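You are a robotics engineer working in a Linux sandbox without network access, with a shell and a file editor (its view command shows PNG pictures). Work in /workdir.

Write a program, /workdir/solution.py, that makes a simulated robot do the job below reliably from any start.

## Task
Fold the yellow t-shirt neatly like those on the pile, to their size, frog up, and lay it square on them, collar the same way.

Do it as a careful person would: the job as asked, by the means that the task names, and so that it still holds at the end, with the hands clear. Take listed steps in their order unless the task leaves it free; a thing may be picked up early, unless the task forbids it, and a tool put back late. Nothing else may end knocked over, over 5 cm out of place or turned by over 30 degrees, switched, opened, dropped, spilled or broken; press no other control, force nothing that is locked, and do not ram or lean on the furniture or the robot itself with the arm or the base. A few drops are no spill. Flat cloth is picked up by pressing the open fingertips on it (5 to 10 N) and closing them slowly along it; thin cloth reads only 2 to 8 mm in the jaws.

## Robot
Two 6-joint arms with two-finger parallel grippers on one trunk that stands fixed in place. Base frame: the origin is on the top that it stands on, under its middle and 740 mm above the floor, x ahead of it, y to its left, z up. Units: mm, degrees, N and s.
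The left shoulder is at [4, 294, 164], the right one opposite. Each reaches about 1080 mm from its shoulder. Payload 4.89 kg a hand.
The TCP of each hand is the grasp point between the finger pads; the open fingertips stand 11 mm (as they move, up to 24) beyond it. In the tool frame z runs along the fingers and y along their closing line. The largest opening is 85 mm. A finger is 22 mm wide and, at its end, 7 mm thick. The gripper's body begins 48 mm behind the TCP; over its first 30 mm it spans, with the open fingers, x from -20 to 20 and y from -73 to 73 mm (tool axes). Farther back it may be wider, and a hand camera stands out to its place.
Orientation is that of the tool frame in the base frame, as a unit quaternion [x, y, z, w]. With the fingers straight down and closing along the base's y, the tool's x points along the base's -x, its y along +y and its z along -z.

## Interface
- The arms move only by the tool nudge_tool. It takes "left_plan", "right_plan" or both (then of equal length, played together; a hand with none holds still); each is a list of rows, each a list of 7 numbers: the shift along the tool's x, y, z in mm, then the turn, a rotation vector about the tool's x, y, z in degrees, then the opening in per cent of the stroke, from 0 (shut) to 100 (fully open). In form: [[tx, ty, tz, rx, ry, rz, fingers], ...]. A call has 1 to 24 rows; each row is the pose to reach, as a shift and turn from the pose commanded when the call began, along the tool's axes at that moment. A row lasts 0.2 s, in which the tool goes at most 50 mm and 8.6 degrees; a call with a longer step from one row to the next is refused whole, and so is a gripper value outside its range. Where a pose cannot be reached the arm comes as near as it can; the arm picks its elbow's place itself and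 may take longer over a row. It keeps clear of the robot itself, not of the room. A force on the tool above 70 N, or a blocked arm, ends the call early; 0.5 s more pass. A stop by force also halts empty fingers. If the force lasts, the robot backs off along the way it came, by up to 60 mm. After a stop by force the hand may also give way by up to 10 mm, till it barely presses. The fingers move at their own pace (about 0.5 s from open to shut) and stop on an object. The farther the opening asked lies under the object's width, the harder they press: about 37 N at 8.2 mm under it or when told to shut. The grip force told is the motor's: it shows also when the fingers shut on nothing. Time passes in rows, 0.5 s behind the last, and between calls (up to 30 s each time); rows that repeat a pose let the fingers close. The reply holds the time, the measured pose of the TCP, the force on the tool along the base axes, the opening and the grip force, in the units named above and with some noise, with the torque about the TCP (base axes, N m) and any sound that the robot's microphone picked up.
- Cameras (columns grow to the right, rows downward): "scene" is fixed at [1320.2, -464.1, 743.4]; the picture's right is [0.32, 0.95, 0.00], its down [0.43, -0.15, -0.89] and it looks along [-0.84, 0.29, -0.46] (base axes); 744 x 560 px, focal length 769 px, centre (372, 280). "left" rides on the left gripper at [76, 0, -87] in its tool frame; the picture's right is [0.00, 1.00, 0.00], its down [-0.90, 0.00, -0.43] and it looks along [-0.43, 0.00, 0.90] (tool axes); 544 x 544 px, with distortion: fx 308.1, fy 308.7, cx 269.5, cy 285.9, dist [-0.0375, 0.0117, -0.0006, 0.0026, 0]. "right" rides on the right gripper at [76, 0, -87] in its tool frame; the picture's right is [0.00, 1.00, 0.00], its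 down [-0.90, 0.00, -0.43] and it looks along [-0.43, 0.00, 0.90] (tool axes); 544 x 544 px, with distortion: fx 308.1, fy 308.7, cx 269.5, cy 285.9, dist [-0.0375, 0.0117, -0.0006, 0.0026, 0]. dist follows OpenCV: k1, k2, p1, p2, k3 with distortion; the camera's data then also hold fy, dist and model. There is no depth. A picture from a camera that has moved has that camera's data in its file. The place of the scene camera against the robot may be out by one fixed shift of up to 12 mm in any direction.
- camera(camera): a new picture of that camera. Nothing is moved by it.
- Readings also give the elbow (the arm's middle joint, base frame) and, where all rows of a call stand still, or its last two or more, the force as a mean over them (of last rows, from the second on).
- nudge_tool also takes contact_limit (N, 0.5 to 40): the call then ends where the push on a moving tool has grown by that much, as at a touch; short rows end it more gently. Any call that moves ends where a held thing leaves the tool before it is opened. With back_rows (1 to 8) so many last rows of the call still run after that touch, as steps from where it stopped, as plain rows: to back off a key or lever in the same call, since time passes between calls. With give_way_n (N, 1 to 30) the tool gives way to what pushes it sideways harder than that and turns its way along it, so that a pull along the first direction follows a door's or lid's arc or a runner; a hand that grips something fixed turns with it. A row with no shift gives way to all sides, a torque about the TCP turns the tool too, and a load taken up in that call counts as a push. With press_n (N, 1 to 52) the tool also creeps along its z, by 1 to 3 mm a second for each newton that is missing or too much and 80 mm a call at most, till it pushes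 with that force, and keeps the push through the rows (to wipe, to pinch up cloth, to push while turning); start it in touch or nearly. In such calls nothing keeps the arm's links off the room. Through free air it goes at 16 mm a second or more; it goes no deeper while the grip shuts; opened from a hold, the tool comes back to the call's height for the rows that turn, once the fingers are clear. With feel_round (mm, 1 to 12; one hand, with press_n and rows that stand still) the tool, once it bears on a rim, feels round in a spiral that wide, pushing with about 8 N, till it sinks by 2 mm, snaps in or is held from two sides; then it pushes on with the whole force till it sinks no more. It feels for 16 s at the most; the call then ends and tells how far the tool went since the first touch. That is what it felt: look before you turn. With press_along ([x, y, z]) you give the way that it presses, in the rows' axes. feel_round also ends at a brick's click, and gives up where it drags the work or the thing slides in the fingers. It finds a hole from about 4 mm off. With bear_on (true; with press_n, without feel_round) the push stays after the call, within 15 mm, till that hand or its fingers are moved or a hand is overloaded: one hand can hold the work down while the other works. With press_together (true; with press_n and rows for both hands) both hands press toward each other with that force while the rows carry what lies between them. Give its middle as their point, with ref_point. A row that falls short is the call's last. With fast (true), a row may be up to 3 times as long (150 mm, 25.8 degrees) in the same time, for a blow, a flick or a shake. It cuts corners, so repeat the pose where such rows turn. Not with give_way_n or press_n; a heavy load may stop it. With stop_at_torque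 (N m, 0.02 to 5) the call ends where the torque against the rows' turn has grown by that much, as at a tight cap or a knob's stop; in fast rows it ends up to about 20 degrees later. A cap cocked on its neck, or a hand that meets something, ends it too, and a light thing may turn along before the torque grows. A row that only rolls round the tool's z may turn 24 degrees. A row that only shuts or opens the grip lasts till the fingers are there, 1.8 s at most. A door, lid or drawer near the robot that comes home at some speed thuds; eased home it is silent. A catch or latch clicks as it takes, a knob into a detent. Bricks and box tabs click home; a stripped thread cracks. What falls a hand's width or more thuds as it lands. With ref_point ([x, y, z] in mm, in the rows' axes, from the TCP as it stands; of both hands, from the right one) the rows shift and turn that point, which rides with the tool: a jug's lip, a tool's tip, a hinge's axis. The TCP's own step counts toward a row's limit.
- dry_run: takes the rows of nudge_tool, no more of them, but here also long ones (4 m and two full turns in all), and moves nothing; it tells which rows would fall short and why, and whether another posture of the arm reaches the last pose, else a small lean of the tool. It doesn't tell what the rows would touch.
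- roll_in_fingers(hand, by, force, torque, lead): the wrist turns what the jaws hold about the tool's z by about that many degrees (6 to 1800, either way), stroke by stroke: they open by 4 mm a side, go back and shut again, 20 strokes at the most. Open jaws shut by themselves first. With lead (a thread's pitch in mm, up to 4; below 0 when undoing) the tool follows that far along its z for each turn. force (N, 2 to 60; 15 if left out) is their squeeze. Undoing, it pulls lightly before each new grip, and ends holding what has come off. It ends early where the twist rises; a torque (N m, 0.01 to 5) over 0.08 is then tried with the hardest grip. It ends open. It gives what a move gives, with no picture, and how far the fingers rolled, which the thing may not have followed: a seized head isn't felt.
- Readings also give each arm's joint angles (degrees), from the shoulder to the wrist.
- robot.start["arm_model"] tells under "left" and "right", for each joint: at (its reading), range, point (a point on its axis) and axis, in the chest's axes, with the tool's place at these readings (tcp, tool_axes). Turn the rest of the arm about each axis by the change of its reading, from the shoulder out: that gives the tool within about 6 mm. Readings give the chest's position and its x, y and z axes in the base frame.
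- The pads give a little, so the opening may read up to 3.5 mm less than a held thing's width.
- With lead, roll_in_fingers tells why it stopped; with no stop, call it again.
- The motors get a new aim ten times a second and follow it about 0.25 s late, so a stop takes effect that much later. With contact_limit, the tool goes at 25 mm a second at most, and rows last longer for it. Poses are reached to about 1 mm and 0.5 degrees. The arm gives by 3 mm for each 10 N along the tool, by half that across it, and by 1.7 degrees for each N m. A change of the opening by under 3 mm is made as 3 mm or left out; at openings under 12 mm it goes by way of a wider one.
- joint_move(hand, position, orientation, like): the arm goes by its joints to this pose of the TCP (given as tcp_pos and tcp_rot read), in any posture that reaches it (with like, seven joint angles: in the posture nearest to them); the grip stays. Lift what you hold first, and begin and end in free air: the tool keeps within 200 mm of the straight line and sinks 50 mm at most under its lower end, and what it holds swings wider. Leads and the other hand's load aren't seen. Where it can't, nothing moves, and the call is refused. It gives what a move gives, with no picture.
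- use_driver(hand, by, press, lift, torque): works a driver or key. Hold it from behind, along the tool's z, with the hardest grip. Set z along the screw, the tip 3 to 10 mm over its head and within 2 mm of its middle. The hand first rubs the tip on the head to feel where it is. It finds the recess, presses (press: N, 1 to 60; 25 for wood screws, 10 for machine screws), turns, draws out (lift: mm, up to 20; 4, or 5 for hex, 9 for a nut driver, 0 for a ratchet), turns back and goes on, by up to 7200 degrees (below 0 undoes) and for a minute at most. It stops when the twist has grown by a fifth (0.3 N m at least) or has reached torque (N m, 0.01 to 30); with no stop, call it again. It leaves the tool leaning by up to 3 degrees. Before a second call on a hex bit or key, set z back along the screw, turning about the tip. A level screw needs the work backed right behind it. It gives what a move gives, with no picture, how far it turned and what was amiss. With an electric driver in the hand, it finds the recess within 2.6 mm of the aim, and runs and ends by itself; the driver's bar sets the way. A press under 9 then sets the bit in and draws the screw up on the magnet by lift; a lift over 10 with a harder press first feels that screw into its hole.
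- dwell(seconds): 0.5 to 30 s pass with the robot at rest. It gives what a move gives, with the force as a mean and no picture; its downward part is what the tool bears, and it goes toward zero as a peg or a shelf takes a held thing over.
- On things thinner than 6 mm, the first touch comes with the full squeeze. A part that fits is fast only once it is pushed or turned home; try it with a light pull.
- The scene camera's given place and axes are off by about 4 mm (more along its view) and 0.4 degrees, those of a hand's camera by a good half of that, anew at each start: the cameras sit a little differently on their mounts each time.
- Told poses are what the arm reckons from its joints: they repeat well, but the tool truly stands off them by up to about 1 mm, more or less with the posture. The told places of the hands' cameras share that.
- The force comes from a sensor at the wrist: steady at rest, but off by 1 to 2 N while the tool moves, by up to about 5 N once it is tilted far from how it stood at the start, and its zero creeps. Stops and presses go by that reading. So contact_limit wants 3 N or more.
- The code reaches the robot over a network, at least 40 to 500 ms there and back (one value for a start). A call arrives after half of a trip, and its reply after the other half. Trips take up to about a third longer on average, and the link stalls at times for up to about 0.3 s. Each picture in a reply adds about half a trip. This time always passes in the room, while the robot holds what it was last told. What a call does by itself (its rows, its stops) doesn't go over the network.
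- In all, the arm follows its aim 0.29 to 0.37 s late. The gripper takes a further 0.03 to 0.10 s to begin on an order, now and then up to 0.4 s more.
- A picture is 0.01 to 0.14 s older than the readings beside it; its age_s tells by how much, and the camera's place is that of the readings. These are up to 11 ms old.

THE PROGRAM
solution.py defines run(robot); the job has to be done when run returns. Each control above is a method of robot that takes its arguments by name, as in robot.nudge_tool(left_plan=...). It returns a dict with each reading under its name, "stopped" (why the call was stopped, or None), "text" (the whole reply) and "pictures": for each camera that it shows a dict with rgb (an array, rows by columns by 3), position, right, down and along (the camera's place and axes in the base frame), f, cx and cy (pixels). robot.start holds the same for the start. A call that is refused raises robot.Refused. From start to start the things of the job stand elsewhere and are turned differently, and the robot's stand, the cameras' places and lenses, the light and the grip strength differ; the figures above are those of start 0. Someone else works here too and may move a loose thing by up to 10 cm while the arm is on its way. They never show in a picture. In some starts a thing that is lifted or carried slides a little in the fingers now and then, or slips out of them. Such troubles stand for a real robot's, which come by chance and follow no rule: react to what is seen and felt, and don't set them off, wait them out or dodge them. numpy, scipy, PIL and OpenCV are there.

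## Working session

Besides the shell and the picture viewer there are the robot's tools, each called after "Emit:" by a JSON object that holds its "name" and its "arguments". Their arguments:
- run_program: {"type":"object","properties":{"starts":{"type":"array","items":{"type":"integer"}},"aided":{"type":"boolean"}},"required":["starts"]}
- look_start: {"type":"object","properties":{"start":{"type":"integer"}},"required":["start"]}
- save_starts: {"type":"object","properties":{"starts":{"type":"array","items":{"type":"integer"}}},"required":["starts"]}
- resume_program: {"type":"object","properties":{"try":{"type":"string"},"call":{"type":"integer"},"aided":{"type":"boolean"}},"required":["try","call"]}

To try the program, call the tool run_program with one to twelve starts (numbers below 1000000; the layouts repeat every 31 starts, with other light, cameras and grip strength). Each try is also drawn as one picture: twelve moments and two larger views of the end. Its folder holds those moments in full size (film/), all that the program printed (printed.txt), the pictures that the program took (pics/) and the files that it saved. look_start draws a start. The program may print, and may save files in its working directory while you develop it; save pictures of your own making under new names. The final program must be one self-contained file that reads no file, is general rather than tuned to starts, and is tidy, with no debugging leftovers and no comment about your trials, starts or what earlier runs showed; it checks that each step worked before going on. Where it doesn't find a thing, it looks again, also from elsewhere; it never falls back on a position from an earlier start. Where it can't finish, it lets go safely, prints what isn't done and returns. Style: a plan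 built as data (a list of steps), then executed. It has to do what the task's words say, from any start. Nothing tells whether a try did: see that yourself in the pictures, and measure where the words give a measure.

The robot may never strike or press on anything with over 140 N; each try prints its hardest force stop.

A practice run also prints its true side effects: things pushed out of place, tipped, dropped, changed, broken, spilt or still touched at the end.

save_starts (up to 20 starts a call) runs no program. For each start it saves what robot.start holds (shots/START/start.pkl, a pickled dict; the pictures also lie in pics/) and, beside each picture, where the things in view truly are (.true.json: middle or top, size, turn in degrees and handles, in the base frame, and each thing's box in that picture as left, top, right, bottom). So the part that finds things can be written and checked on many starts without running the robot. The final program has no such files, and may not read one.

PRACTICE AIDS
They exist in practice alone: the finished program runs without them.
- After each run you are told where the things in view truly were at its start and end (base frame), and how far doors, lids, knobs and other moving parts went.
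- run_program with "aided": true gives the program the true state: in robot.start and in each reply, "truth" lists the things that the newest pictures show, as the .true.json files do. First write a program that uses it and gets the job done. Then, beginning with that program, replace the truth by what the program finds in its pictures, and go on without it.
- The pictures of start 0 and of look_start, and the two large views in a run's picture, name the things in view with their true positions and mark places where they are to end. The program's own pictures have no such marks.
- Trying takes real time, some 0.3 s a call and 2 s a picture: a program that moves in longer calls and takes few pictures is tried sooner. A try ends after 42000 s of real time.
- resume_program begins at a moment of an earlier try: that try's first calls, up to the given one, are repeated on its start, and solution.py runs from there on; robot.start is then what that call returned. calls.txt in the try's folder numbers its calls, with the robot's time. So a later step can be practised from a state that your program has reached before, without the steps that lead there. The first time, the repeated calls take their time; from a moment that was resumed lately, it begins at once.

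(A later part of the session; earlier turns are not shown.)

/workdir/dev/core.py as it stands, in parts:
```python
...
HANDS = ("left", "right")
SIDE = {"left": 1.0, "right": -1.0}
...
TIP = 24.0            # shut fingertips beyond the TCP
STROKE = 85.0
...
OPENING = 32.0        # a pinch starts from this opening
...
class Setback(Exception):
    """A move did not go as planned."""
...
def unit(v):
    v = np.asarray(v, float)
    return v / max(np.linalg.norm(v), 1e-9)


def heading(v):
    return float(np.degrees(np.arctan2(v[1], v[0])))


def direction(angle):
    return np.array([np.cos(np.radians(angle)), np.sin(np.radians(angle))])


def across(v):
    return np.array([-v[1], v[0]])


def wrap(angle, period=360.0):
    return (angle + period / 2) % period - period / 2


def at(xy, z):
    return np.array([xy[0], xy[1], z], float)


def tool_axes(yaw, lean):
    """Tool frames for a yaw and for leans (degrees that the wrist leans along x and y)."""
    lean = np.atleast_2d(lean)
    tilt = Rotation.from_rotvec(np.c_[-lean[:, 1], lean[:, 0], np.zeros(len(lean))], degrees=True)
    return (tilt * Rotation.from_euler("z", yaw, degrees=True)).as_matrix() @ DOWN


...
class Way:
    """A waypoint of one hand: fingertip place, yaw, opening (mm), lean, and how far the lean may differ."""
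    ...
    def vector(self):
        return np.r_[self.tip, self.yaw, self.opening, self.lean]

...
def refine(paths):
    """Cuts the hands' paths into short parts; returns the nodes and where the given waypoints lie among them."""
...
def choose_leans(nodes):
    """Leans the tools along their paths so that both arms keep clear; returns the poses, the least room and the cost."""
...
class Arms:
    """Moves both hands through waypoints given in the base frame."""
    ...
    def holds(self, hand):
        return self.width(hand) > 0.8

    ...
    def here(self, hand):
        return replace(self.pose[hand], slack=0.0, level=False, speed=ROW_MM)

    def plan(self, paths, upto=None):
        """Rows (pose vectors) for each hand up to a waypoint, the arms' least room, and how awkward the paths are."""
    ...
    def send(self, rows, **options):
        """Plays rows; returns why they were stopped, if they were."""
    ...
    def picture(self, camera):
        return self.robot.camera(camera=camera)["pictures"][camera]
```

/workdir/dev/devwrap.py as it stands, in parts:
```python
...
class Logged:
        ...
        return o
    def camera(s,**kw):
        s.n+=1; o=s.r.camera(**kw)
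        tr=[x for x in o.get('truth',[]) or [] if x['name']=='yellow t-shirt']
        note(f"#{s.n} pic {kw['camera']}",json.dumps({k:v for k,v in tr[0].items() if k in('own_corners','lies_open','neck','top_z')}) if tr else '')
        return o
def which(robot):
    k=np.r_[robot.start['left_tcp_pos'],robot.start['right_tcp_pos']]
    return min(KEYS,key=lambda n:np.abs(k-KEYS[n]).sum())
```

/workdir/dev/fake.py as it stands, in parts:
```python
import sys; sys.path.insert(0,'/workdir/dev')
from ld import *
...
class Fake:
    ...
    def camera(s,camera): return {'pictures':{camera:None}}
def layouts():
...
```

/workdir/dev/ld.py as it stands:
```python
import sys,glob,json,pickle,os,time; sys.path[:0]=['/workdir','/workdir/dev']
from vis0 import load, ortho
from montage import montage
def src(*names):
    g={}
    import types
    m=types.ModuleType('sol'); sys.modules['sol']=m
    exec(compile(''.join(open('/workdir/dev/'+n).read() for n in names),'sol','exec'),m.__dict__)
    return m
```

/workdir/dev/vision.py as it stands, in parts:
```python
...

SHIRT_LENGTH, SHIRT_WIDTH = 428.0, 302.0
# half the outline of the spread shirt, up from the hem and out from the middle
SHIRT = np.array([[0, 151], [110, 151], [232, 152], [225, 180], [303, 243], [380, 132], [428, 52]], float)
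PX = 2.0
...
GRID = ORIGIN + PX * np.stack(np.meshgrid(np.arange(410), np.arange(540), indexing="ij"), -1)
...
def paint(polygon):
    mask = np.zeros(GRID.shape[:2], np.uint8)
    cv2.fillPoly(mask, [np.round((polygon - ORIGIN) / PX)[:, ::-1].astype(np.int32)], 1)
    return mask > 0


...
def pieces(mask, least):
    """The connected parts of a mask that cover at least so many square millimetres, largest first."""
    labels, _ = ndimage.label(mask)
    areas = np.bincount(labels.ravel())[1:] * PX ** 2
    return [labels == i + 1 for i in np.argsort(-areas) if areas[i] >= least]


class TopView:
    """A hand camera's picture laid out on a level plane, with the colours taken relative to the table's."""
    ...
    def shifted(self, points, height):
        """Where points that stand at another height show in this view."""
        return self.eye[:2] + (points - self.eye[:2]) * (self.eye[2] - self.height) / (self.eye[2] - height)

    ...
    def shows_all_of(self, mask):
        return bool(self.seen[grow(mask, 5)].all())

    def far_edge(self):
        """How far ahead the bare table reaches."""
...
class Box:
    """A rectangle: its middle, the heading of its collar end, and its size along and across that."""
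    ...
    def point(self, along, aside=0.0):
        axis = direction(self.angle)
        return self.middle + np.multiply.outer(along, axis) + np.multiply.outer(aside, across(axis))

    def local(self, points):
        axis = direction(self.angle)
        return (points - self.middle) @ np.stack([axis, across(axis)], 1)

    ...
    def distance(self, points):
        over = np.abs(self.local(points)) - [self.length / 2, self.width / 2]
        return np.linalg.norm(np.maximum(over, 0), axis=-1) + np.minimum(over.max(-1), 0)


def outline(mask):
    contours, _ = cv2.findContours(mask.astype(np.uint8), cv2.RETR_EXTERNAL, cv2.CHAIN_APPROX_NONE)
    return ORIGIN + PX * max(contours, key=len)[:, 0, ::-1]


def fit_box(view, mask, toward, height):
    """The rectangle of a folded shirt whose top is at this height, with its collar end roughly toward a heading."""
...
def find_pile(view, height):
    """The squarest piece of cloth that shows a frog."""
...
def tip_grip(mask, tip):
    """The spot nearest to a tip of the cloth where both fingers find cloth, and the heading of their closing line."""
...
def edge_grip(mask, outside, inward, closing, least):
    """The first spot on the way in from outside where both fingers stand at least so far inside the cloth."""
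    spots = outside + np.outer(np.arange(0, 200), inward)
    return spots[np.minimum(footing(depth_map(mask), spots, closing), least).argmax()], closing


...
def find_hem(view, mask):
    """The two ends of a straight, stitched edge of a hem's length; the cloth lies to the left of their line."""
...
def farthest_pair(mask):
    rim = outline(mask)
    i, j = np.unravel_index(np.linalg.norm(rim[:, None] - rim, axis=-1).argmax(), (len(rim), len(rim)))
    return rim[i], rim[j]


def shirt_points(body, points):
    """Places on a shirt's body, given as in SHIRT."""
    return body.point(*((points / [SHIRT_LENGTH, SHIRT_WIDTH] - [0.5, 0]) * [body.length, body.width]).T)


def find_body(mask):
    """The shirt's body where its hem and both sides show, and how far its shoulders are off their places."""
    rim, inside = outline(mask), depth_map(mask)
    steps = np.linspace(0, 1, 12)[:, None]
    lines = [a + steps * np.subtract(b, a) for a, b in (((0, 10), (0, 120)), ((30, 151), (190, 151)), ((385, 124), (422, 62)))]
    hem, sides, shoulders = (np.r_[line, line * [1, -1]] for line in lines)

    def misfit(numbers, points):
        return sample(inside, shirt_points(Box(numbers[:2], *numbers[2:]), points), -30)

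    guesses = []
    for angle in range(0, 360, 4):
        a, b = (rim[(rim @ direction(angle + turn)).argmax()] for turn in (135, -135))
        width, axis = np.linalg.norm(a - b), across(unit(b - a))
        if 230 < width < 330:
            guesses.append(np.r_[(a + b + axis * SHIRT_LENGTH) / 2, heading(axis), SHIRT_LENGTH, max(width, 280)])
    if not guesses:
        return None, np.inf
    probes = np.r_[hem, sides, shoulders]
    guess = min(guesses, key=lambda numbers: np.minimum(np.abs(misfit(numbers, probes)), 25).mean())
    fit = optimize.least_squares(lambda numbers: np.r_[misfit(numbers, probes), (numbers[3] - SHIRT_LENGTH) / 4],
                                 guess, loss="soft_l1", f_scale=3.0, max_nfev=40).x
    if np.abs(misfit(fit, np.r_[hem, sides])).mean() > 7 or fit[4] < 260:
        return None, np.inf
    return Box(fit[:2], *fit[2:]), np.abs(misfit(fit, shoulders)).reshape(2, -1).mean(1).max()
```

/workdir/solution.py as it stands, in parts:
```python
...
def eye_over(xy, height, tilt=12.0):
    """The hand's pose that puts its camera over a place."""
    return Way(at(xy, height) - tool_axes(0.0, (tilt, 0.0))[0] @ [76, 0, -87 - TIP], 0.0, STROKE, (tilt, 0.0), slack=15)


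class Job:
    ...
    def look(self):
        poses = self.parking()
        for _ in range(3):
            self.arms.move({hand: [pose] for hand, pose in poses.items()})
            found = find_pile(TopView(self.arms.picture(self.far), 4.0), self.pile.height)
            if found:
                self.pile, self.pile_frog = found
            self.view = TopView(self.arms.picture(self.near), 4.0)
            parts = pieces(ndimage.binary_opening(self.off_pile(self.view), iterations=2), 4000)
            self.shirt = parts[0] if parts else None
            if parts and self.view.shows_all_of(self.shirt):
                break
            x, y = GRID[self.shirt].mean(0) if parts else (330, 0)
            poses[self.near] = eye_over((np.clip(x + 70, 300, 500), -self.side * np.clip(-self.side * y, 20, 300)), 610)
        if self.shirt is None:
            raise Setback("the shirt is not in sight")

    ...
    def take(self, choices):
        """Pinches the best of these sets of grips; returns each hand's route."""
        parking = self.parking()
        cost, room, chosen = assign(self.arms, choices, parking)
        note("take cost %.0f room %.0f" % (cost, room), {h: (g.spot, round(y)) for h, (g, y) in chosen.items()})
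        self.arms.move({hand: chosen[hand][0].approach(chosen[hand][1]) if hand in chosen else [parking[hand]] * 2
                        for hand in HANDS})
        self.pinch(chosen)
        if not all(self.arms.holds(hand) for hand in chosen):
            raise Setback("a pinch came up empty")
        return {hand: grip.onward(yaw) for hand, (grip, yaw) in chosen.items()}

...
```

View /workdir/view/a.png

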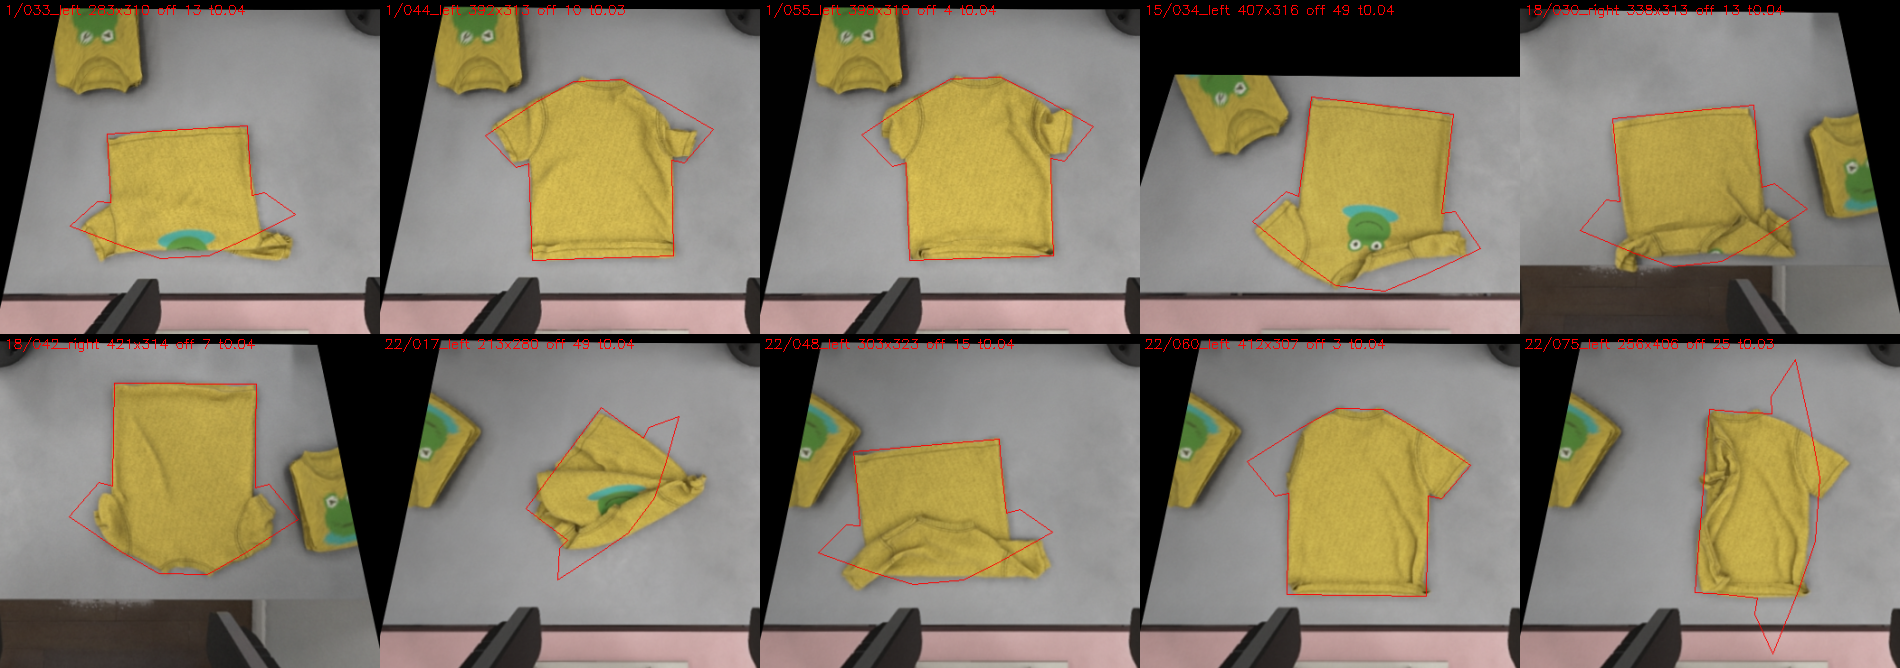

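```bash
cd /workdir && python3 - <<'E'
p='dev/vision.py'; s=open(p).read()
s=s.replace("> 7 or fit[4] < 260:","> 7 or fit[3] < 270 or not 265 < fit[4] < 335:")
s=s.replace("SHIRT_LENGTH, SHIRT_WIDTH = 428.0, 302.0","SHIRT_LENGTH, SHIRT_WIDTH = 428.0, 302.0")
open(p,'w').write(s)
E
cat > dev/handle.py <<'E'


# ---------------------------------------------------------------- handling cloth

PRESS = 7.0


@dataclass
class Grip:
    """One hand's part in a carry: where it pinches, the heading of its closing line, and where it goes from there.

    The yaws of the route count from the yaw of the pinch."""
    spot: np.ndarray
    closing: float
    route: list
    top: float = 7.0
    opening: float = OPENING
    lean: tuple = (0.0, 0.0)
    slack: float = 45.0

    def approach(self, yaw):
        return [Way(at(self.spot, self.top + rise), yaw, self.opening, self.lean, self.slack, True) for rise in (60, 0)]

    def onward(self, yaw):
        return [replace(way, yaw=way.yaw + yaw) for way in self.route]


def assign(arms, choices, parking):
    """Picks among (cost, grips) choices, the hands for them and the hands' yaws what suits the arms best."""
    options = []
    for extra, grips in choices:
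        for hands in itertools.permutations(HANDS, len(grips)):
            spans = [np.linalg.norm(grip.spot - [60, 420 * SIDE[hand]]) for hand, grip in zip(hands, grips)]
            for yaws in itertools.product(*([wrap(grip.closing - 90), wrap(grip.closing + 90)] for grip in grips)):
                paths = {hand: grip.approach(yaw) + grip.onward(yaw) for hand, grip, yaw in zip(hands, grips, yaws)}
                count = len(paths[hands[0]])
                _, room, cost = choose_leans(refine({hand: paths.get(hand, [parking[hand]] * count) for hand in HANDS})[0])
                cost += extra + 0.1 * sum(spans) + 0.5 * max(abs(yaw) for yaw in yaws)
                options.append((cost, room, dict(zip(hands, zip(grips, yaws)))))
    return min(options, key=lambda option: option[0])


def take_up(closing, line):
    """How much cloth a pinch gathers on each of its sides, along a line."""
    return OPENING / 2 * abs(direction(closing) @ line)


def between(spots, route, span):
    """The routes of two hands that keep a span between them while their middle follows a route."""
    angle = heading(spots[0] - spots[1])
    return [[replace(way, tip=way.tip + at(direction(angle + way.yaw), 0) * sign * span / 2) for way in route]
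            for sign in (1, -1)]


def hoisting(start, end, height, turn):
    """The route that lifts cloth at one place and hangs it up, turned, over another."""
    return [Way(at(start, 110), 0.0, 0.0)] + [
        Way(at(start + share * (end - start), 110 + (height - 110) * min(1.6 * share, 1)), share * turn, 0.0)
        for share in (0.3, 0.65, 1.0)]


def laying(start, end, travel, length, turn, drag, lean=0.0):
    """The route that hangs cloth of this length up, lays it down so that it trails behind a place, and lets go."""
    first = end - travel * (length + drag)
    lean = travel * lean
    return hoisting(start, first, length + 25, turn) + [
        Way(at(first + travel * 45, length - 20), turn, 0.0), Way(at(end - travel * 55, 40), turn, 0.0, lean),
        Way(at(end, 6), turn, 0.0, lean, 35), Way(at(end + travel * 3, 6), turn, OPENING, lean, 35),
        Way(at(end + travel * 15, 70), turn, OPENING, lean)]


def folding(spot, closing, crease, inward, rest, lean=45.0):
    """The route that folds a pinched spot over a crease, lets it go at this height and draws the hand back."""
    radius = (crease - spot) @ inward - take_up(closing, inward) / 2
    arc = [(0.3, 0.7, 0.2), (1.0, 0.85, 0.5), (1.7, 0.5, 0.8)]
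    route = [Way(at(spot + inward * radius * far, radius * high + rest * far / 2 + 4), 0.0, 0.0, inward * lean * part, 21)
             for far, high, part in arc]
    end, lean = spot + inward * 2 * radius, inward * lean
    return route + [Way(at(end, rest), 0.0, 0.0, lean, 14), Way(at(end, rest + 2), 0.0, 24.0, lean, 14),
                    Way(at(end + inward * 30, rest + 26), 0.0, 24.0, lean, 21), Way(at(end + inward * 30, rest + 75), 0.0, 24.0)]
E
cat > dev/job.py <<'E'


# ---------------------------------------------------------------- the job

def note(*text):
    pass


def eye_over(xy, height, tilt=12.0):
    """The hand's pose that puts its camera over a place."""
    return Way(at(xy, height) - tool_axes(0.0, (tilt, 0.0))[0] @ [76, 0, -87 - TIP], 0.0, STROKE, (tilt, 0.0), slack=15)


class Job:
    variant = 0

    def __init__(self, robot):
        self.arms = Arms(robot)
        self.pile = self.view = self.shirt = self.body = None
        self.edge = 550.0
        self.side = 1.0
        self.moves = []
        self.travel = None

    # ---- looking

    @property
    def near(self):
        return HANDS[int(self.side > 0)]

    @property
    def far(self):
        return HANDS[int(self.side < 0)]

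    def parking(self):
        x, y = self.pile.middle
        return {self.near: eye_over((425, -170 * self.side), 600),
                self.far: eye_over((np.clip(x + 20, 290, 440), self.side * np.clip(abs(y), 270, 320)), 520)}

    def survey(self):
        for x, y in ((400, 240), (320, 300), (470, 180)):
            self.arms.travel({hand: [eye_over((x, y * SIDE[hand]), 560)] for hand in HANDS})
            views = [TopView(self.arms.picture(hand), 4.0) for hand in HANDS]
            piles = [pile for pile in (find_pile(view, 42.0) for view in views) if pile]
            if piles:
                self.pile, self.pile_frog = piles[0]
                self.side = np.sign(self.pile.middle[1])
                self.edge = min(view.far_edge() for view in views)
                note("pile", self.pile, "edge", self.edge)
                return True
        return False

    def off_pile(self, view):
        corners = self.pile.corners(8)
        shape = np.concatenate([view.shifted(corners, z) for z in (0, self.pile.height)])
        return view.cloth & ~paint(cv2.convexHull(shape.astype(np.float32))[:, 0])

    def look(self):
        poses = self.parking()
        for _ in range(3):
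            self.arms.travel({hand: [pose] for hand, pose in poses.items()})
            found = find_pile(TopView(self.arms.picture(self.far), 4.0), self.pile.height)
            if found and np.linalg.norm(found[0].middle - self.pile.middle) < 130:
                self.pile, self.pile_frog = found
            self.view = TopView(self.arms.picture(self.near), 4.0)
            parts = pieces(ndimage.binary_opening(self.off_pile(self.view), iterations=2), 4000)
            self.shirt = parts[0] if parts else None
            if parts and self.view.shows_all_of(self.shirt):
                break
            x, y = GRID[self.shirt].mean(0) if parts else (330, 0)
            poses[self.near] = eye_over((np.clip(x + 70, 300, 500), -self.side * np.clip(-self.side * y, 20, 300)), 610)
        if self.shirt is None:
            raise Setback("the shirt is not in sight")

    def face_up(self):
        return (self.view.frog & self.shirt).sum() * PX ** 2 > 600

    # ---- room on the table

    def place_for(self, half, angle, spread, x_wanted):
        """The pose near this heading in which a shape (half of it, along and across) lies best on the free table."""
        shape = np.r_[half, np.multiply(half, [1, -1])]
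        options = []
        middles = np.stack(np.meshgrid(np.arange(250, 500, 10), -self.side * np.arange(0, 320, 10)), -1).reshape(-1, 1, 2)
        for turn in np.arange(-spread, spread + 1, 5):
            points = middles + Box(np.zeros(2), angle + turn, 0, 0).point(*shape.T)
            x, y = points[..., 0], np.abs(points[..., 1])
            over = [35 - self.pile.distance(points), x - self.edge + 15, (y - 420) / 2,
                    (200 - np.hypot(x - 60, y - 420)) / 2, (150 - np.hypot(x, y)) / 2]
            cost = sum(np.maximum(part, 0).max(1) ** 2 for part in over) + 0.5 * turn ** 2
            cost += 0.01 * middles[:, 0, 1] ** 2 + 0.03 * (middles[:, 0, 0] - x_wanted) ** 2
            options.append((cost.min(), middles[cost.argmin(), 0].astype(float), angle + turn))
        _, middle, angle = min(options, key=lambda option: option[0])
        note("place", middle, angle)
        return middle, direction(angle)

    def folding_heading(self):
        """The collar's heading for folding: away from that of the pile, since the shirt is turned over onto it."""
        return 0.0 if abs(wrap(self.pile.angle)) > 90 else 180.0

    # ---- carrying

    def take(self, choices):
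        """Pinches the best of these sets of grips; returns each hand's route."""
        parking = self.parking()
        cost, room, chosen = assign(self.arms, choices, parking)
        note("take cost %.0f room %.0f" % (cost, room), {h: (g.spot, round(y)) for h, (g, y) in chosen.items()})
        if room < -15:
            raise Setback("the arms cannot reach a carry")
        self.arms.travel({hand: chosen[hand][0].approach(chosen[hand][1]) if hand in chosen else [parking[hand]] * 2
                          for hand in HANDS})
        self.pinch(chosen, 4 if self.variant % 2 else 3)
        if not all(self.arms.holds(hand) for hand in chosen):
            raise Setback("a pinch came up empty")
        return {hand: grip.onward(yaw) for hand, (grip, yaw) in chosen.items()}

    def pinch(self, hands, holds):
        self.arms.send({hand: np.array([self.arms.pose[hand].vector()] * holds + [replace(self.arms.pose[hand], opening=0.0).vector()])
                        for hand in hands}, press_n=PRESS)

    def let_go(self):
        paths = {}
        for hand in HANDS:
            way = self.arms.here(hand)
            if way.opening < 10 and way.tip[2] > 80:
                way = replace(way, tip=at(way.tip, 80), slack=45)
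            paths[hand] = [way, replace(way, opening=50), replace(way, tip=at(way.tip, max(way.tip[2], 130)), opening=50, slack=45)]
        self.arms.send(self.arms.plan(paths)[0])

    # ---- spreading

    def lay_by_one(self, tip):
        spot, closing = tip_grip(self.shirt, tip)
        middle, travel = self.place_for([[-270, 60], [-150, 80], [0, 90], [200, 0]], -90 * self.side, 30, 400)
        turn = np.clip(wrap(heading(travel) - closing + 90, 180), -45, 45)
        route = laying(spot, middle + 200 * travel, travel, 460, turn, -10)
        self.arms.move(self.take([(0, [Grip(spot, closing, route, top=10)])]))
        self.travel = travel

    def lay_by_two(self, grips, end, travel, length, widest=0.0, front=None, lean=0.0):
        """Hangs the shirt between two pinches, draws it taut and lays it down; its front, if known, goes down."""
        spots, closings = zip(*grips)
        line = unit(spots[0] - spots[1])
        span = np.linalg.norm(spots[0] - spots[1]) - sum(take_up(closing, line) for closing in closings) / 2
        choices = []
        for sign in (1, -1):
            turn = wrap(heading(sign * across(travel)) - heading(line))
            wrong = front is not None and direction(heading(front) + turn) @ travel < 0
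            routes = between(spots, laying(np.mean(spots, 0), end, travel, length, turn, 40, lean), span)
            if abs(turn) < 140:
                choices.append((3000 * wrong, [Grip(spot, closing, route) for spot, closing, route in zip(spots, closings, routes)]))
        routes = self.take(choices)
        if widest > span + 12:
            outward = unit(routes["left"][3].tip - routes["right"][3].tip)
            taut = {hand: replace(route[3], tip=route[3].tip + SIDE[hand] * outward * (widest - span) / 2)
                    for hand, route in routes.items()}
            self.arms.move({hand: route[:4] + [taut[hand]] for hand, route in routes.items()}, upto=4)
            self.arms.move({hand: [replace(way, lean=self.arms.pose[hand].lean, slack=0, speed=5)]
                            for hand, way in taut.items()}, contact_limit=3.5)
            gained = np.linalg.norm(self.arms.pose["left"].tip - self.arms.pose["right"].tip) - 4 - span
            note("span", span, "gained", gained)
            routes = {hand: [replace(way, tip=way.tip + SIDE[hand] * outward * gained / 2) for way in route[4:]]
                      for hand, route in routes.items()}
        self.arms.move(routes)
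        self.travel = travel

    def lay_by_ends(self, tips):
        middle, travel = self.place_for([[165, 220], [60, 200], [0, 145], [-80, 145], [-165, 145]], 0.0, 20, 430)
        self.lay_by_two([tip_grip(self.shirt, tip) for tip in tips], middle + 165 * travel, travel, 335, widest=430)

    def lay_by_hem(self, corners):
        middle, axis = self.place_for(SHIRT - [SHIRT_LENGTH / 2, 0], 90 * self.side, 15, 400)
        front = across(unit(corners[1] - corners[0])) * (1 if self.face_up() else -1)
        self.lay_by_two([tip_grip(self.shirt, corner) for corner in corners], middle - 200 * axis, -axis, 425, widest=262, front=front)

    def lay_by_shoulders(self, body):
        middle, travel = self.place_for(SHIRT - [SHIRT_LENGTH / 2, 0], self.folding_heading(), 25, 400)
        axis = direction(body.angle)
        mode = self.variant // 2 % 3
        aside, slant, least = [(92, 59, 11), (112, 59, 11), (100, 25, 5)][mode]
        grips = [edge_grip(self.shirt, body.point(body.length / 2 + 30, sign * aside), -axis, body.angle - sign * slant, least)
                 for sign in (1, -1)]
        along = np.mean([body.local(spot)[0] for spot, _ in grips])
        up = self.face_up()
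        self.lay_by_two(grips, middle + along * travel, travel, along + body.length / 2 + 10, front=-axis if up else axis,
                        lean=35.0 if up else -25.0 * (self.variant // 6 % 2))

    def spread(self):
        """One more move toward a shirt that lies flat."""
        body, off = find_body(self.shirt)
        hem = find_hem(self.view, self.shirt)
        rim = outline(self.shirt)
        ends = farthest_pair(self.shirt)
        last = self.moves[-1] if self.moves else None
        note("body", body, "off %.0f" % off, "hem", hem, "ends", ends, "area", self.shirt.sum() * PX ** 2, "up", self.face_up())
        if body and body.length > 380 and off < 25 and last != "shoulders":
            move = "shoulders", self.lay_by_shoulders, body
        elif hem or body and body.length > 350:
            move = "hem", self.lay_by_hem, hem or [rim[(rim @ direction(body.angle + turn)).argmax()] for turn in (135, -135)]
        elif last == "ends":
            deepest = rim[(rim @ self.travel).argmin()]
            move = "deepest", self.lay_by_ends, (deepest, rim[np.linalg.norm(rim - deepest, axis=1).argmax()])
        elif last not in (None, "deepest") and np.linalg.norm(ends[0] - ends[1]) > 320:
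            move = "ends", self.lay_by_ends, ends
        else:
            move = "one", self.lay_by_one, rim[np.linalg.norm(rim - GRID[self.shirt].mean(0), axis=1).argmax()]
        name, action, where = move
        note("MOVE", name)
        self.moves.append(None)
        action(where)
        self.moves[-1] = name

    def lies_flat(self):
        body, off = find_body(self.shirt)
        if body is None or self.face_up() or abs(wrap(body.angle - self.folding_heading())) > 45:
            return False
        aside = body.local(outline(self.shirt))[:, 1]
        note("flat?", body, "off %.1f" % off, "sleeves", aside.min(), aside.max())
        self.body = body
        return body.length > 405 and off < 10 and min(aside.max(), -aside.min()) > 190

    # ---- folding

    def fold_side(self, sign):
        body = self.body
        rim = outline(self.shirt)
        along, aside = body.local(rim).T
        inward = -sign * across(direction(body.angle))
        crease = body.point(0.0, sign * (self.pile.width / 2 + 2))
        tips = rim[(sign * aside - along).argmax()], rim[np.where(along > -20, sign * aside, 0).argmax()]
        grips = [tip_grip(self.shirt, tip) for tip in tips]
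        self.arms.move(self.take([(0, [Grip(spot, closing, folding(spot, closing, crease, inward, 14.0), top=5)
                                       for spot, closing in grips])]))

    def overhang(self, sign):
        """How far the shirt stands out beyond the line of this side's fold."""
        along, aside = self.body.local(outline(self.shirt)).T
        profile = [np.max(sign * aside[np.abs(along - a) < 25], initial=0) - self.pile.width / 2 for a in np.arange(-190, 200, 47)]
        note("profile", sign, np.array(profile))
        return max(profile)

    def fold_half(self):
        strip = fit_box(self.view, self.shirt, self.body.angle, 8.0)
        note("strip", strip)
        rim = outline(self.shirt)
        axis = direction(strip.angle)
        crease = strip.point(0.0)
        grips = [tip_grip(self.shirt, rim[(rim @ direction(strip.angle + turn)).argmax()]) for turn in (135, -135)]
        routes = [folding(spot, closing, crease - 8 * axis, axis, 22.0) for spot, closing in grips]
        self.arms.move(self.take([(0, [Grip(spot, closing, route, top=10) for (spot, closing), route in zip(grips, routes)])]))

    def lay_on_pile(self):
        packet = fit_box(self.view, self.shirt, self.body.angle, 20.0)
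        note("packet", packet)
        out, travel = -direction(packet.angle), -direction(self.pile.angle)
        turn = wrap(self.pile.angle - heading(out))
        mode = self.variant % 3
        inset, opening, tilt, top = [(24, 32.0, 0.0, 20), (14, 50.0, 20.0, 14), (12, 50.0, 45.0, 21)][mode]
        spots = [packet.point(inset - packet.length / 2, sign * (packet.width / 2 - 22)) for sign in (1, -1)]
        z, length = self.pile.height, packet.length - 8
        first, end = self.pile.point(self.pile.length / 2 - 5), self.pile.point(self.pile.length / 2 - length)
        start = np.mean(spots, 0)
        route = [Way(at(start, 45), 0.0, 0.0, out * tilt, 21), Way(at(start - out * 60, 140), 0.0, 0.0),
                 Way(at(start - out * 130, length + z + 30), 0.0, 0.0),
                 Way(at((start - out * 130 + first) / 2, length + z + 35), turn / 2, 0.0),
                 Way(at(first, length + z + 25), turn, 0.0), Way(at(first, length + z - 10), turn, 0.0, speed=20)]
        route += [Way(at(first + travel * length * far, z + length * high + 12), turn, 0.0, travel * 45 * far, 21, speed=30)
                  for far, high in ((0.3, 0.75), (0.7, 0.45))]
        route += [Way(at(end, z + 16), turn, 0.0, travel * 45, 14, speed=20), Way(at(end, z + 20), turn, 30.0, travel * 45, 14),
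                  Way(at(end + travel * 40, z + 40), turn, 30.0, travel * 45, 21), Way(at(end + travel * 40, z + 100), turn, 30.0)]
        routes = between(spots, route, np.linalg.norm(spots[0] - spots[1]))
        routes = self.take([(0, [Grip(spot, packet.angle, route, top, opening, out * tilt) for spot, route in zip(spots, routes)])])
        self.arms.move(routes, upto=5)
        self.arms.picture("scene")
        self.arms.move({hand: route[5:] for hand, route in routes.items()})
E
cat > dev/r2.py <<'E'
def attempt(job,f,*a):
    try: f(*a); ok=True
    except Setback as e:
        note('setback',e); job.let_go(); ok=False
    job.look(); return ok
def run(robot):
    n=which(robot); note('start',n,time.time())
    job=Job(Logged(robot)); job.variant=[0,1,3,5,6,10,15,18,21,22,26,27].index(n)
    note('variant',job.variant)
    try:
        job.survey(); job.look()
        for k in range(7):
            attempt(job,job.spread)
            if job.lies_flat() or (job.moves[-1]=='shoulders' and job.moves.count('shoulders')>1 and job.body): break
        else:
            print('not flat',job.moves); return
        print(job.moves)
        for sign in (1,-1):
            note('STEP side',sign)
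            attempt(job,job.fold_side,sign) or attempt(job,job.fold_side,sign); job.overhang(sign)
        note('STEP half'); attempt(job,job.fold_half) or attempt(job,job.fold_half)
        note('STEP pile')
        try: job.lay_on_pile()
        except Setback as e: note('setback',e); job.let_go()
        job.arms.travel({h:[w] for h,w in job.parking().items()})
        for c in ('left','right','scene'): job.arms.picture(c)
    except (Setback,robot.Refused) as e:
        note('END',repr(e)); print('END',repr(e))
    note('wall',time.time())
E
python3 - <<'E'
p='/workdir/dev/devwrap.py'; s=open(p).read()
s=s.replace("    def camera(s,**kw):","    def dwell(s,**kw):\n        s.n+=1; note(f'#{s.n} dwell'); return s.r.dwell(**kw)\n    def camera(s,**kw):")
open(p,'w').write(s)
E
cat > /tmp/t.py <<'E'
import sys; sys.path.insert(0,'/workdir/dev')
from fake import *
np.set_printoptions(precision=0,suppress=True,linewidth=250)
S=src("core.py","vision.py","handle.py","job.py")
out=[]
S.note=lambda *a: out.append(' '.join(map(str,a)))
def play(self,plan,**o):
    rows,room,c=plan
    if room<0: out.append('ROOM %.0f'%room)
    self.send(rows,**o)
S.Arms.play=play
def take(self,choices):
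    parking=self.parking(); t=time.time()
    cost,room,chosen=S.assign(self.arms,choices,parking)
    out.append('c%.0f r%.0f (%.1fs)'%(cost,room,time.time()-t))
    self.arms.travel({hand: chosen[hand][0].approach(chosen[hand][1]) if hand in chosen else [parking[hand]]*2 for hand in S.HANDS})
    self.pinch(chosen,3)
    return {hand: grip.onward(yaw) for hand,(grip,yaw) in chosen.items()}
S.Job.take=take
class V:
    eye=np.array([425,0,600.]); 
    def placed(s,p,h): return p
for n,(p,sh,edge) in layouts().items():
    if p is None or (len(sys.argv)>1 and str(n) not in sys.argv[1:]): continue
    out.clear(); f=Fake(n); j=S.Job(f); t0=time.time(); j.variant=n; j.view=V(); j.face_up=lambda: n%2==1
    j.arms.move({h:[S.eye_over((400,240*S.SIDE[h]),560)] for h in S.HANDS})
    j.pile=S.Box(np.array(p[:2],float),p[2],210,176,42); j.side=np.sign(p[1]); j.edge=edge
    def park(name): j.arms.travel({h:[w] for h,w in j.parking().items()}); out.append('| '+name)
    pf=j.place_for; last=[]
    def place(*a):
        r=pf(*a); last[:]=r[0],S.heading(r[1]); return r
    j.place_for=place
    full=lambda b: S.paint(S.shirt_points(b,np.r_[S.SHIRT,S.SHIRT[::-1]*[1,-1]]))
    park('one'); j.shirt=S.paint(np.array(sh['corners'])[:,:2]); rim=S.outline(j.shirt)
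    j.lay_by_one(rim[np.linalg.norm(rim-sh['own_corners'][3][:2],axis=1).argmin()])
    park('ends'); b=S.Box(last[0],last[1],0,0); j.shirt=S.paint(b.point(np.array([-195,-100,215,-100]),np.array([0,80,0,-80])))
    j.lay_by_ends(S.farthest_pair(j.shirt)); park('hem')
    b=S.Box(last[0],last[1],330,302); j.shirt=full(b); j.lay_by_hem([b.point(-165,151),b.point(-165,-151)]); park('sh')
    b=S.Box(last[0],last[1],428,302); j.shirt=full(b); j.lay_by_shoulders(b); park('sides')
    j.body=b=S.Box(last[0],last[1],428,302); j.shirt=full(b); j.fold_side(1); park(''); j.fold_side(-1); park('half')
    j.shirt=S.paint(S.Box(b.middle,b.angle,420,180).corners()); j.fold_half(); park('pile')
    j.shirt=S.paint(S.Box(b.point(105.),b.angle,212,180).corners()); j.lay_on_pile(); park('')
    print(n,np.array(p),edge,'t=%.0f'%(f.o['t']),' '.join(o.replace('place ','') for o in out if not o.startswith(('span','strip','packet'))))
E
(python3 /tmp/t.py 0 1 3 5 6 10 > /tmp/o1 2>&1 & python3 /tmp/t.py 15 18 21 22 26 27 > /tmp/o2 2>&1; wait); cat /tmp/o1 /tmp/o2
```

```text
0 [307 285 214] 645 t=128 | one [410. -90.] -95 c78 r11 (0.5s) | ends [430. -30.] 0.0 c264 r13 (1.1s) | hem [390. -60.] 90 c293 r9 (2.7s) | sh [400. -20.] 0.0 c801 r9 (2.7s) | sides c293 r29 (0.3s) |  c297 r13 (0.3s) | half c251 r14 (0.4s) | pile c29934 r-60 (1.1s) ROOM -60 ROOM -60 | 
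1 [ 163 -189    1] 700 t=135 | one [400.   0.] 90 c94 r10 (0.6s) | ends [460.   0.] 5.0 c234 r14 (1.1s) | hem [430.  20.] -90 c114 r18 (2.8s) | sh [410.  50.] 175.0 c238 r11 (2.6s) | sides c311 r14 (0.3s) |  c307 r37 (0.5s) | half c479 r11 (0.5s) | pile c42725 r-82 (1.1s) ROOM -82 ROOM -82 | 
3 [342. 301. 160.] 645 t=126 | one [ 400. -100.] -90.0 c84 r15 (0.7s) | ends [430.  -0.] 0.0 c264 r10 (1.6s) | hem [390. -40.] 90.0 c124 r11 (3.3s) | sh [410. -30.] 0.0 c569 r7 (3.1s) | sides c293 r31 (0.3s) |  c298 r15 (0.3s) | half c252 r14 (0.4s) | pile c596 r8 (1.2s) | 
5 [372. 277. 175.] 600 t=127 | one [ 400. -120.] -95.0 c88 r11 (0.6s) | ends [420. -50.] 0.0 c236 r11 (1.2s) ROOM -6 | hem [ 370. -110.] 105.0 c276 r9 (3.2s) | sh [370. -90.] -5.0 c849 r9 (2.7s) | sides c306 r17 (0.3s) |  c381 r16 (0.3s) | half c340 r15 (0.4s) | pile c681 r11 (1.2s) | 
6 [284 313 202] 645 t=128 | one [410. -60.] -90 c71 r20 (0.6s) | ends [430.   0.] 0.0 c262 r9 (1.2s) | hem [390. -10.] 90 c309 r10 (3.2s) | sh [400.   0.] 0.0 c968 r8 (3.1s) | sides c294 r20 (0.3s) |  c294 r20 (0.3s) | half c251 r14 (0.5s) | pile c15799 r-47 (1.1s) ROOM -47 ROOM -47 | 
10 [424. 325. 199.] 645 t=128 | one [380. -70.] -90.0 c81 r29 (0.6s) | ends [430.  -0.] 0.0 c281 r8 (1.3s) | hem [380. -30.] 90.0 c311 r11 (3.0s) | sh [400. -30.] 0.0 c929 r8 (3.1s) | sides c292 r29 (0.3s) |  c308 r14 (0.3s) | half c280 r14 (0.4s) | pile c52354 r-92 (1.2s) ROOM -92 ROOM -92 | 
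15 [ 285. -206.   27.] 700 t=136 | one [460.  20.] 100.0 c86 r34 (0.5s) | ends [450.  80.] 0.0 c177 r9 (1.0s) | hem [420. 120.] -85.0 c162 r10 (2.6s) | sh [370. 130.] 170.0 c545 r8 (2.4s) | sides c301 r20 (0.3s) |  c306 r14 (0.3s) | half c20085 r-47 (0.4s) ROOM -47 | pile c75993 r-114 (1.0s) ROOM -114 ROOM -114 | 
18 [415. 320. 193.] 645 t=129 | one [390. -80.] -85.0 c99 r36 (0.5s) | ends [430.  -0.] 0.0 c293 r13 (1.1s) | hem [390. -40.] 90.0 c288 r11 (2.7s) | sh [410. -30.] 0.0 c803 r8 (2.7s) | sides c293 r31 (0.3s) |  c298 r15 (0.3s) | half c252 r14 (0.5s) | pile c23633 r-59 (1.4s) ROOM -59 ROOM -59 | 
21 [ 286 -324  -31] 700 t=135 | one [410.  50.] 90 c93 r22 (0.6s) | ends [430.   0.] 0.0 c281 r8 (1.4s) | hem [400.   0.] -90 c128 r11 (3.0s) | sh [410.  40.] 180.0 c184 r10 (2.7s) | sides c300 r24 (0.3s) |  c302 r32 (0.3s) | half c394 r13 (0.4s) | pile c25534 r-69 (1.0s) ROOM -69 ROOM -69 | 
22 [ 323 -313  -31] 700 t=134 | one [420.  70.] 95 c87 r18 (0.6s) | ends [430.   0.] 0.0 c289 r11 (1.2s) | hem [400.  30.] -90 c281 r12 (3.1s) | sh [420.  70.] 180.0 c244 r10 (3.0s) | sides c302 r19 (0.3s) |  c304 r37 (0.3s) | half c464 r12 (0.4s) | pile c11713 r-54 (1.2s) ROOM -54 ROOM -54 | 
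26 [330. 169. 203.] 550 t=135 | one [ 430. -210.] -95.0 c114 r16 (0.5s) | ends [ 370. -130.] 0.0 c270 r10 (1.4s) ROOM -20 | hem [ 330. -180.] 105.0 c354 r9 (3.1s) | sh [ 320. -130.] -10.0 c664 r11 (3.0s) | sides c728 r1 (0.3s) |  c833 r8 (0.3s) | half c1001 r-9 (0.4s) ROOM -9 | pile c797 r9 (1.1s) | 
27 [417. 209. 167.] 700 t=127 | one [ 380. -190.] -90.0 c108 r11 (0.5s) | ends [460. -80.] -5.0 c192 r9 (1.1s) | hem [ 400. -140.] 90.0 c212 r9 (2.9s) | sh [ 410. -100.] -10.0 c644 r11 (2.7s) | sides c297 r16 (0.3s) |  c338 r11 (0.3s) | half c311 r13 (0.4s) | pile c576 r9 (1.0s) | 
```

```bash
cd /workdir && cat > /tmp/p.py <<'E'
import sys; sys.path.insert(0,'/workdir/dev')
from fake import *
np.set_printoptions(precision=0,suppress=True,linewidth=250)
S=src("core.py","vision.py","handle.py","job.py")
# for each layout: how far can the wrists lean outward (travel) at the pile's fold end with both hands there
for n,(p,sh,edge) in layouts().items():
    if p is None: print(n,'?'); continue
    pile=S.Box(np.array(p[:2],float),p[2],210,176,42); tr=-S.direction(pile.angle); res=[]
    for where,z in ((-100,58),(100,260)):
      for want in ((45,0) if where<0 else (0,)):
        spots=sorted([pile.point(where,s*66) for s in (1,-1)],key=lambda q:-q[1]); best=None
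        for yaws in ((0,0),(0,180),(180,0),(180,180)):
            nodes={h:[S.Way(S.at(q,z),S.wrap(pile.angle-90+y),0,tr*want,70)]*2 for h,q,y in zip(S.HANDS,spots,yaws)}
            poses,room,cost=S.choose_leans(nodes)
            if best is None or cost<best[0]: best=(cost,room,poses)
        res.append('r%3.0f '%best[1]+' '.join(str(np.array([best[2][h][1,5:]@tr,best[2][h][1,5:]@S.across(tr)])) for h in S.HANDS))
    print(n,np.array(p),' | '.join(res))
E
python3 /tmp/p.py
```

```text
0 [307 285 214] r 13 [ 20. -25.] [ 27. -39.] | r 17 [-10.  -2.] [  4. -19.] | r 12 [ 6. -4.] [-12. -17.]
1 [ 163 -189    1] r-18 [52.  7.] [-12. -41.] | r 10 [-21.  -7.] [ 42. -29.] | r 20 [0. 0.] [ 0. 21.]
2 ?
3 [342. 301. 160.] r 13 [45. -0.] [ 37. -18.] | r 15 [0. 0.] [ -8. -18.] | r 18 [0. 0.] [  7. -20.]
4 [309. 293. 162.] r 13 [45. -0.] [ 36. -18.] | r 15 [0. 0.] [ -9. -18.] | r 10 [4. 9.] [  4. -13.]
5 [372. 277. 175.] r 10 [45. -0.] [ 32. -15.] | r 11 [0. 0.] [-13. -15.] | r 11 [0. 0.] [-13. -15.]
6 [284 313 202] r 11 [ 15. -18.] [ 41. -29.] | r 13 [-9. -4.] [  8. -18.] | r 16 [ 10. -12.] [-10. -26.]
7 [212. 213. 155.] r 14 [45. -0.] [ 38. -19.] | r 16 [0. 0.] [ -7. -19.] | r 14 [16. -0.] [ -0. -16.]
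8 [374. 317. 198.] r 12 [ 30. -24.] [ 32. -40.] | r 13 [ -4. -13.] [ -2. -29.] | r 15 [0. 0.] [  9. -18.]
9 [462. 187. 180.] r 16 [45.  0.] [ 45. -21.] | r 20 [0. 0.] [  0. -21.] | r 20 [0. 0.] [  0. -21.]
10 [424. 325. 199.] r 12 [ 34. -33.] [ 16. -42.] | r 13 [ -5. -13.] [ -2. -29.] | r 15 [0. 0.] [  9. -18.]
11 [403. 326. 196.] r 11 [ 31. -25.] [ 33. -40.] | r 13 [ -4. -13.] [ -1. -29.] | r 14 [0. 0.] [ 10. -17.]
12 [ 313. -224.   24.] r  9 [  6. -36.] [1. 4.] | r 11 [-15. -16.] [-1. 16.] | r 16 [0. 0.] [-7. 18.]
13 [428. 215. 212.] r 12 [ 28. -14.] [ 26. -30.] | r 17 [0. 0.] [  4. -19.] | r 15 [0. 0.] [  4. -19.]
14 [403. 187. 174.] r 11 [45.  0.] [ 33. -15.] | r 11 [0. 0.] [-12. -15.] | r 11 [0. 0.] [-12. -15.]
15 [ 285. -206.   27.] r  8 [  4. -34.] [ 1. -9.] | r 12 [-13. -25.] [-6.  3.] | r 16 [0. 0.] [-6. 19.]
16 [ 216. -214.  -23.] r 14 [ 28. -15.] [54. -4.] | r 24 [0. 0.] [53. -0.] | r 18 [0. 0.] [-8. 19.]
17 ?
18 [415. 320. 193.] r 13 [ 39. -27.] [ 36. -41.] | r 13 [ -3. -14.] [  1. -29.] | r 13 [0. 0.] [ 10. -17.]
19 [380. 233. 160.] r 13 [45. -0.] [ 37. -18.] | r 15 [0. 0.] [ -8. -18.] | r 15 [0. 0.] [ -8. -18.]
20 [268. 255. 196.] r 13 [ 34. -12.] [ 44. -29.] | r 14 [0. 0.] [ 10. -17.] | r 11 [13. -4.] [-17. -10.]
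21 [ 286 -324  -31] r 15 [ 38. -29.] [ -1. -19.] | r  6 [  1. -16.] [-40. -16.] | r  6 [ -2. -10.] [12.  7.]
22 [ 323 -313  -31] r 15 [ 43. -10.] [  2. -10.] | r  8 [ 4. -6.] [-31.  -2.] | r 15 [ 4. -6.] [18. 11.]
23 [294. 189. 184.] r 16 [45. -0.] [ 44. -21.] | r 11 [0. 0.] [ 13. -15.] | r 19 [7. 6.] [ -1. -14.]
24 [ 254 -268    8] r  8 [  4. -37.] [-14. -20.] | r 12 [ -6. -42.] [-23. -11.] | r 11 [0. 0.] [17. 19.]
25 [398. 250. 175.] r 10 [45. -0.] [ 32. -15.] | r 11 [0. 0.] [-13. -15.] | r 11 [0. 0.] [-13. -15.]
26 [330. 169. 203.] r 11 [45. -0.] [ 52. -18.] | r 15 [0. 0.] [  7. -18.] | r 15 [12. 10.] [-3. -6.]
27 [417. 209. 167.] r 12 [45. -0.] [ 35. -17.] | r 13 [0. 0.] [-10. -17.] | r 13 [0. 0.] [-10. -17.]
28 [435. 227. 163.] r 13 [45. -0.] [ 36. -17.] | r 14 [0. 0.] [ -9. -17.] | r 14 [0. 0.] [ -9. -17.]
29 [ 281. -239.   -3.] r  6 [ 19. -29.] [ -4. -10.] | r 10 [0. 0.] [-35.   5.] | r 11 [0. 0.] [13. 15.]
30 ?
```

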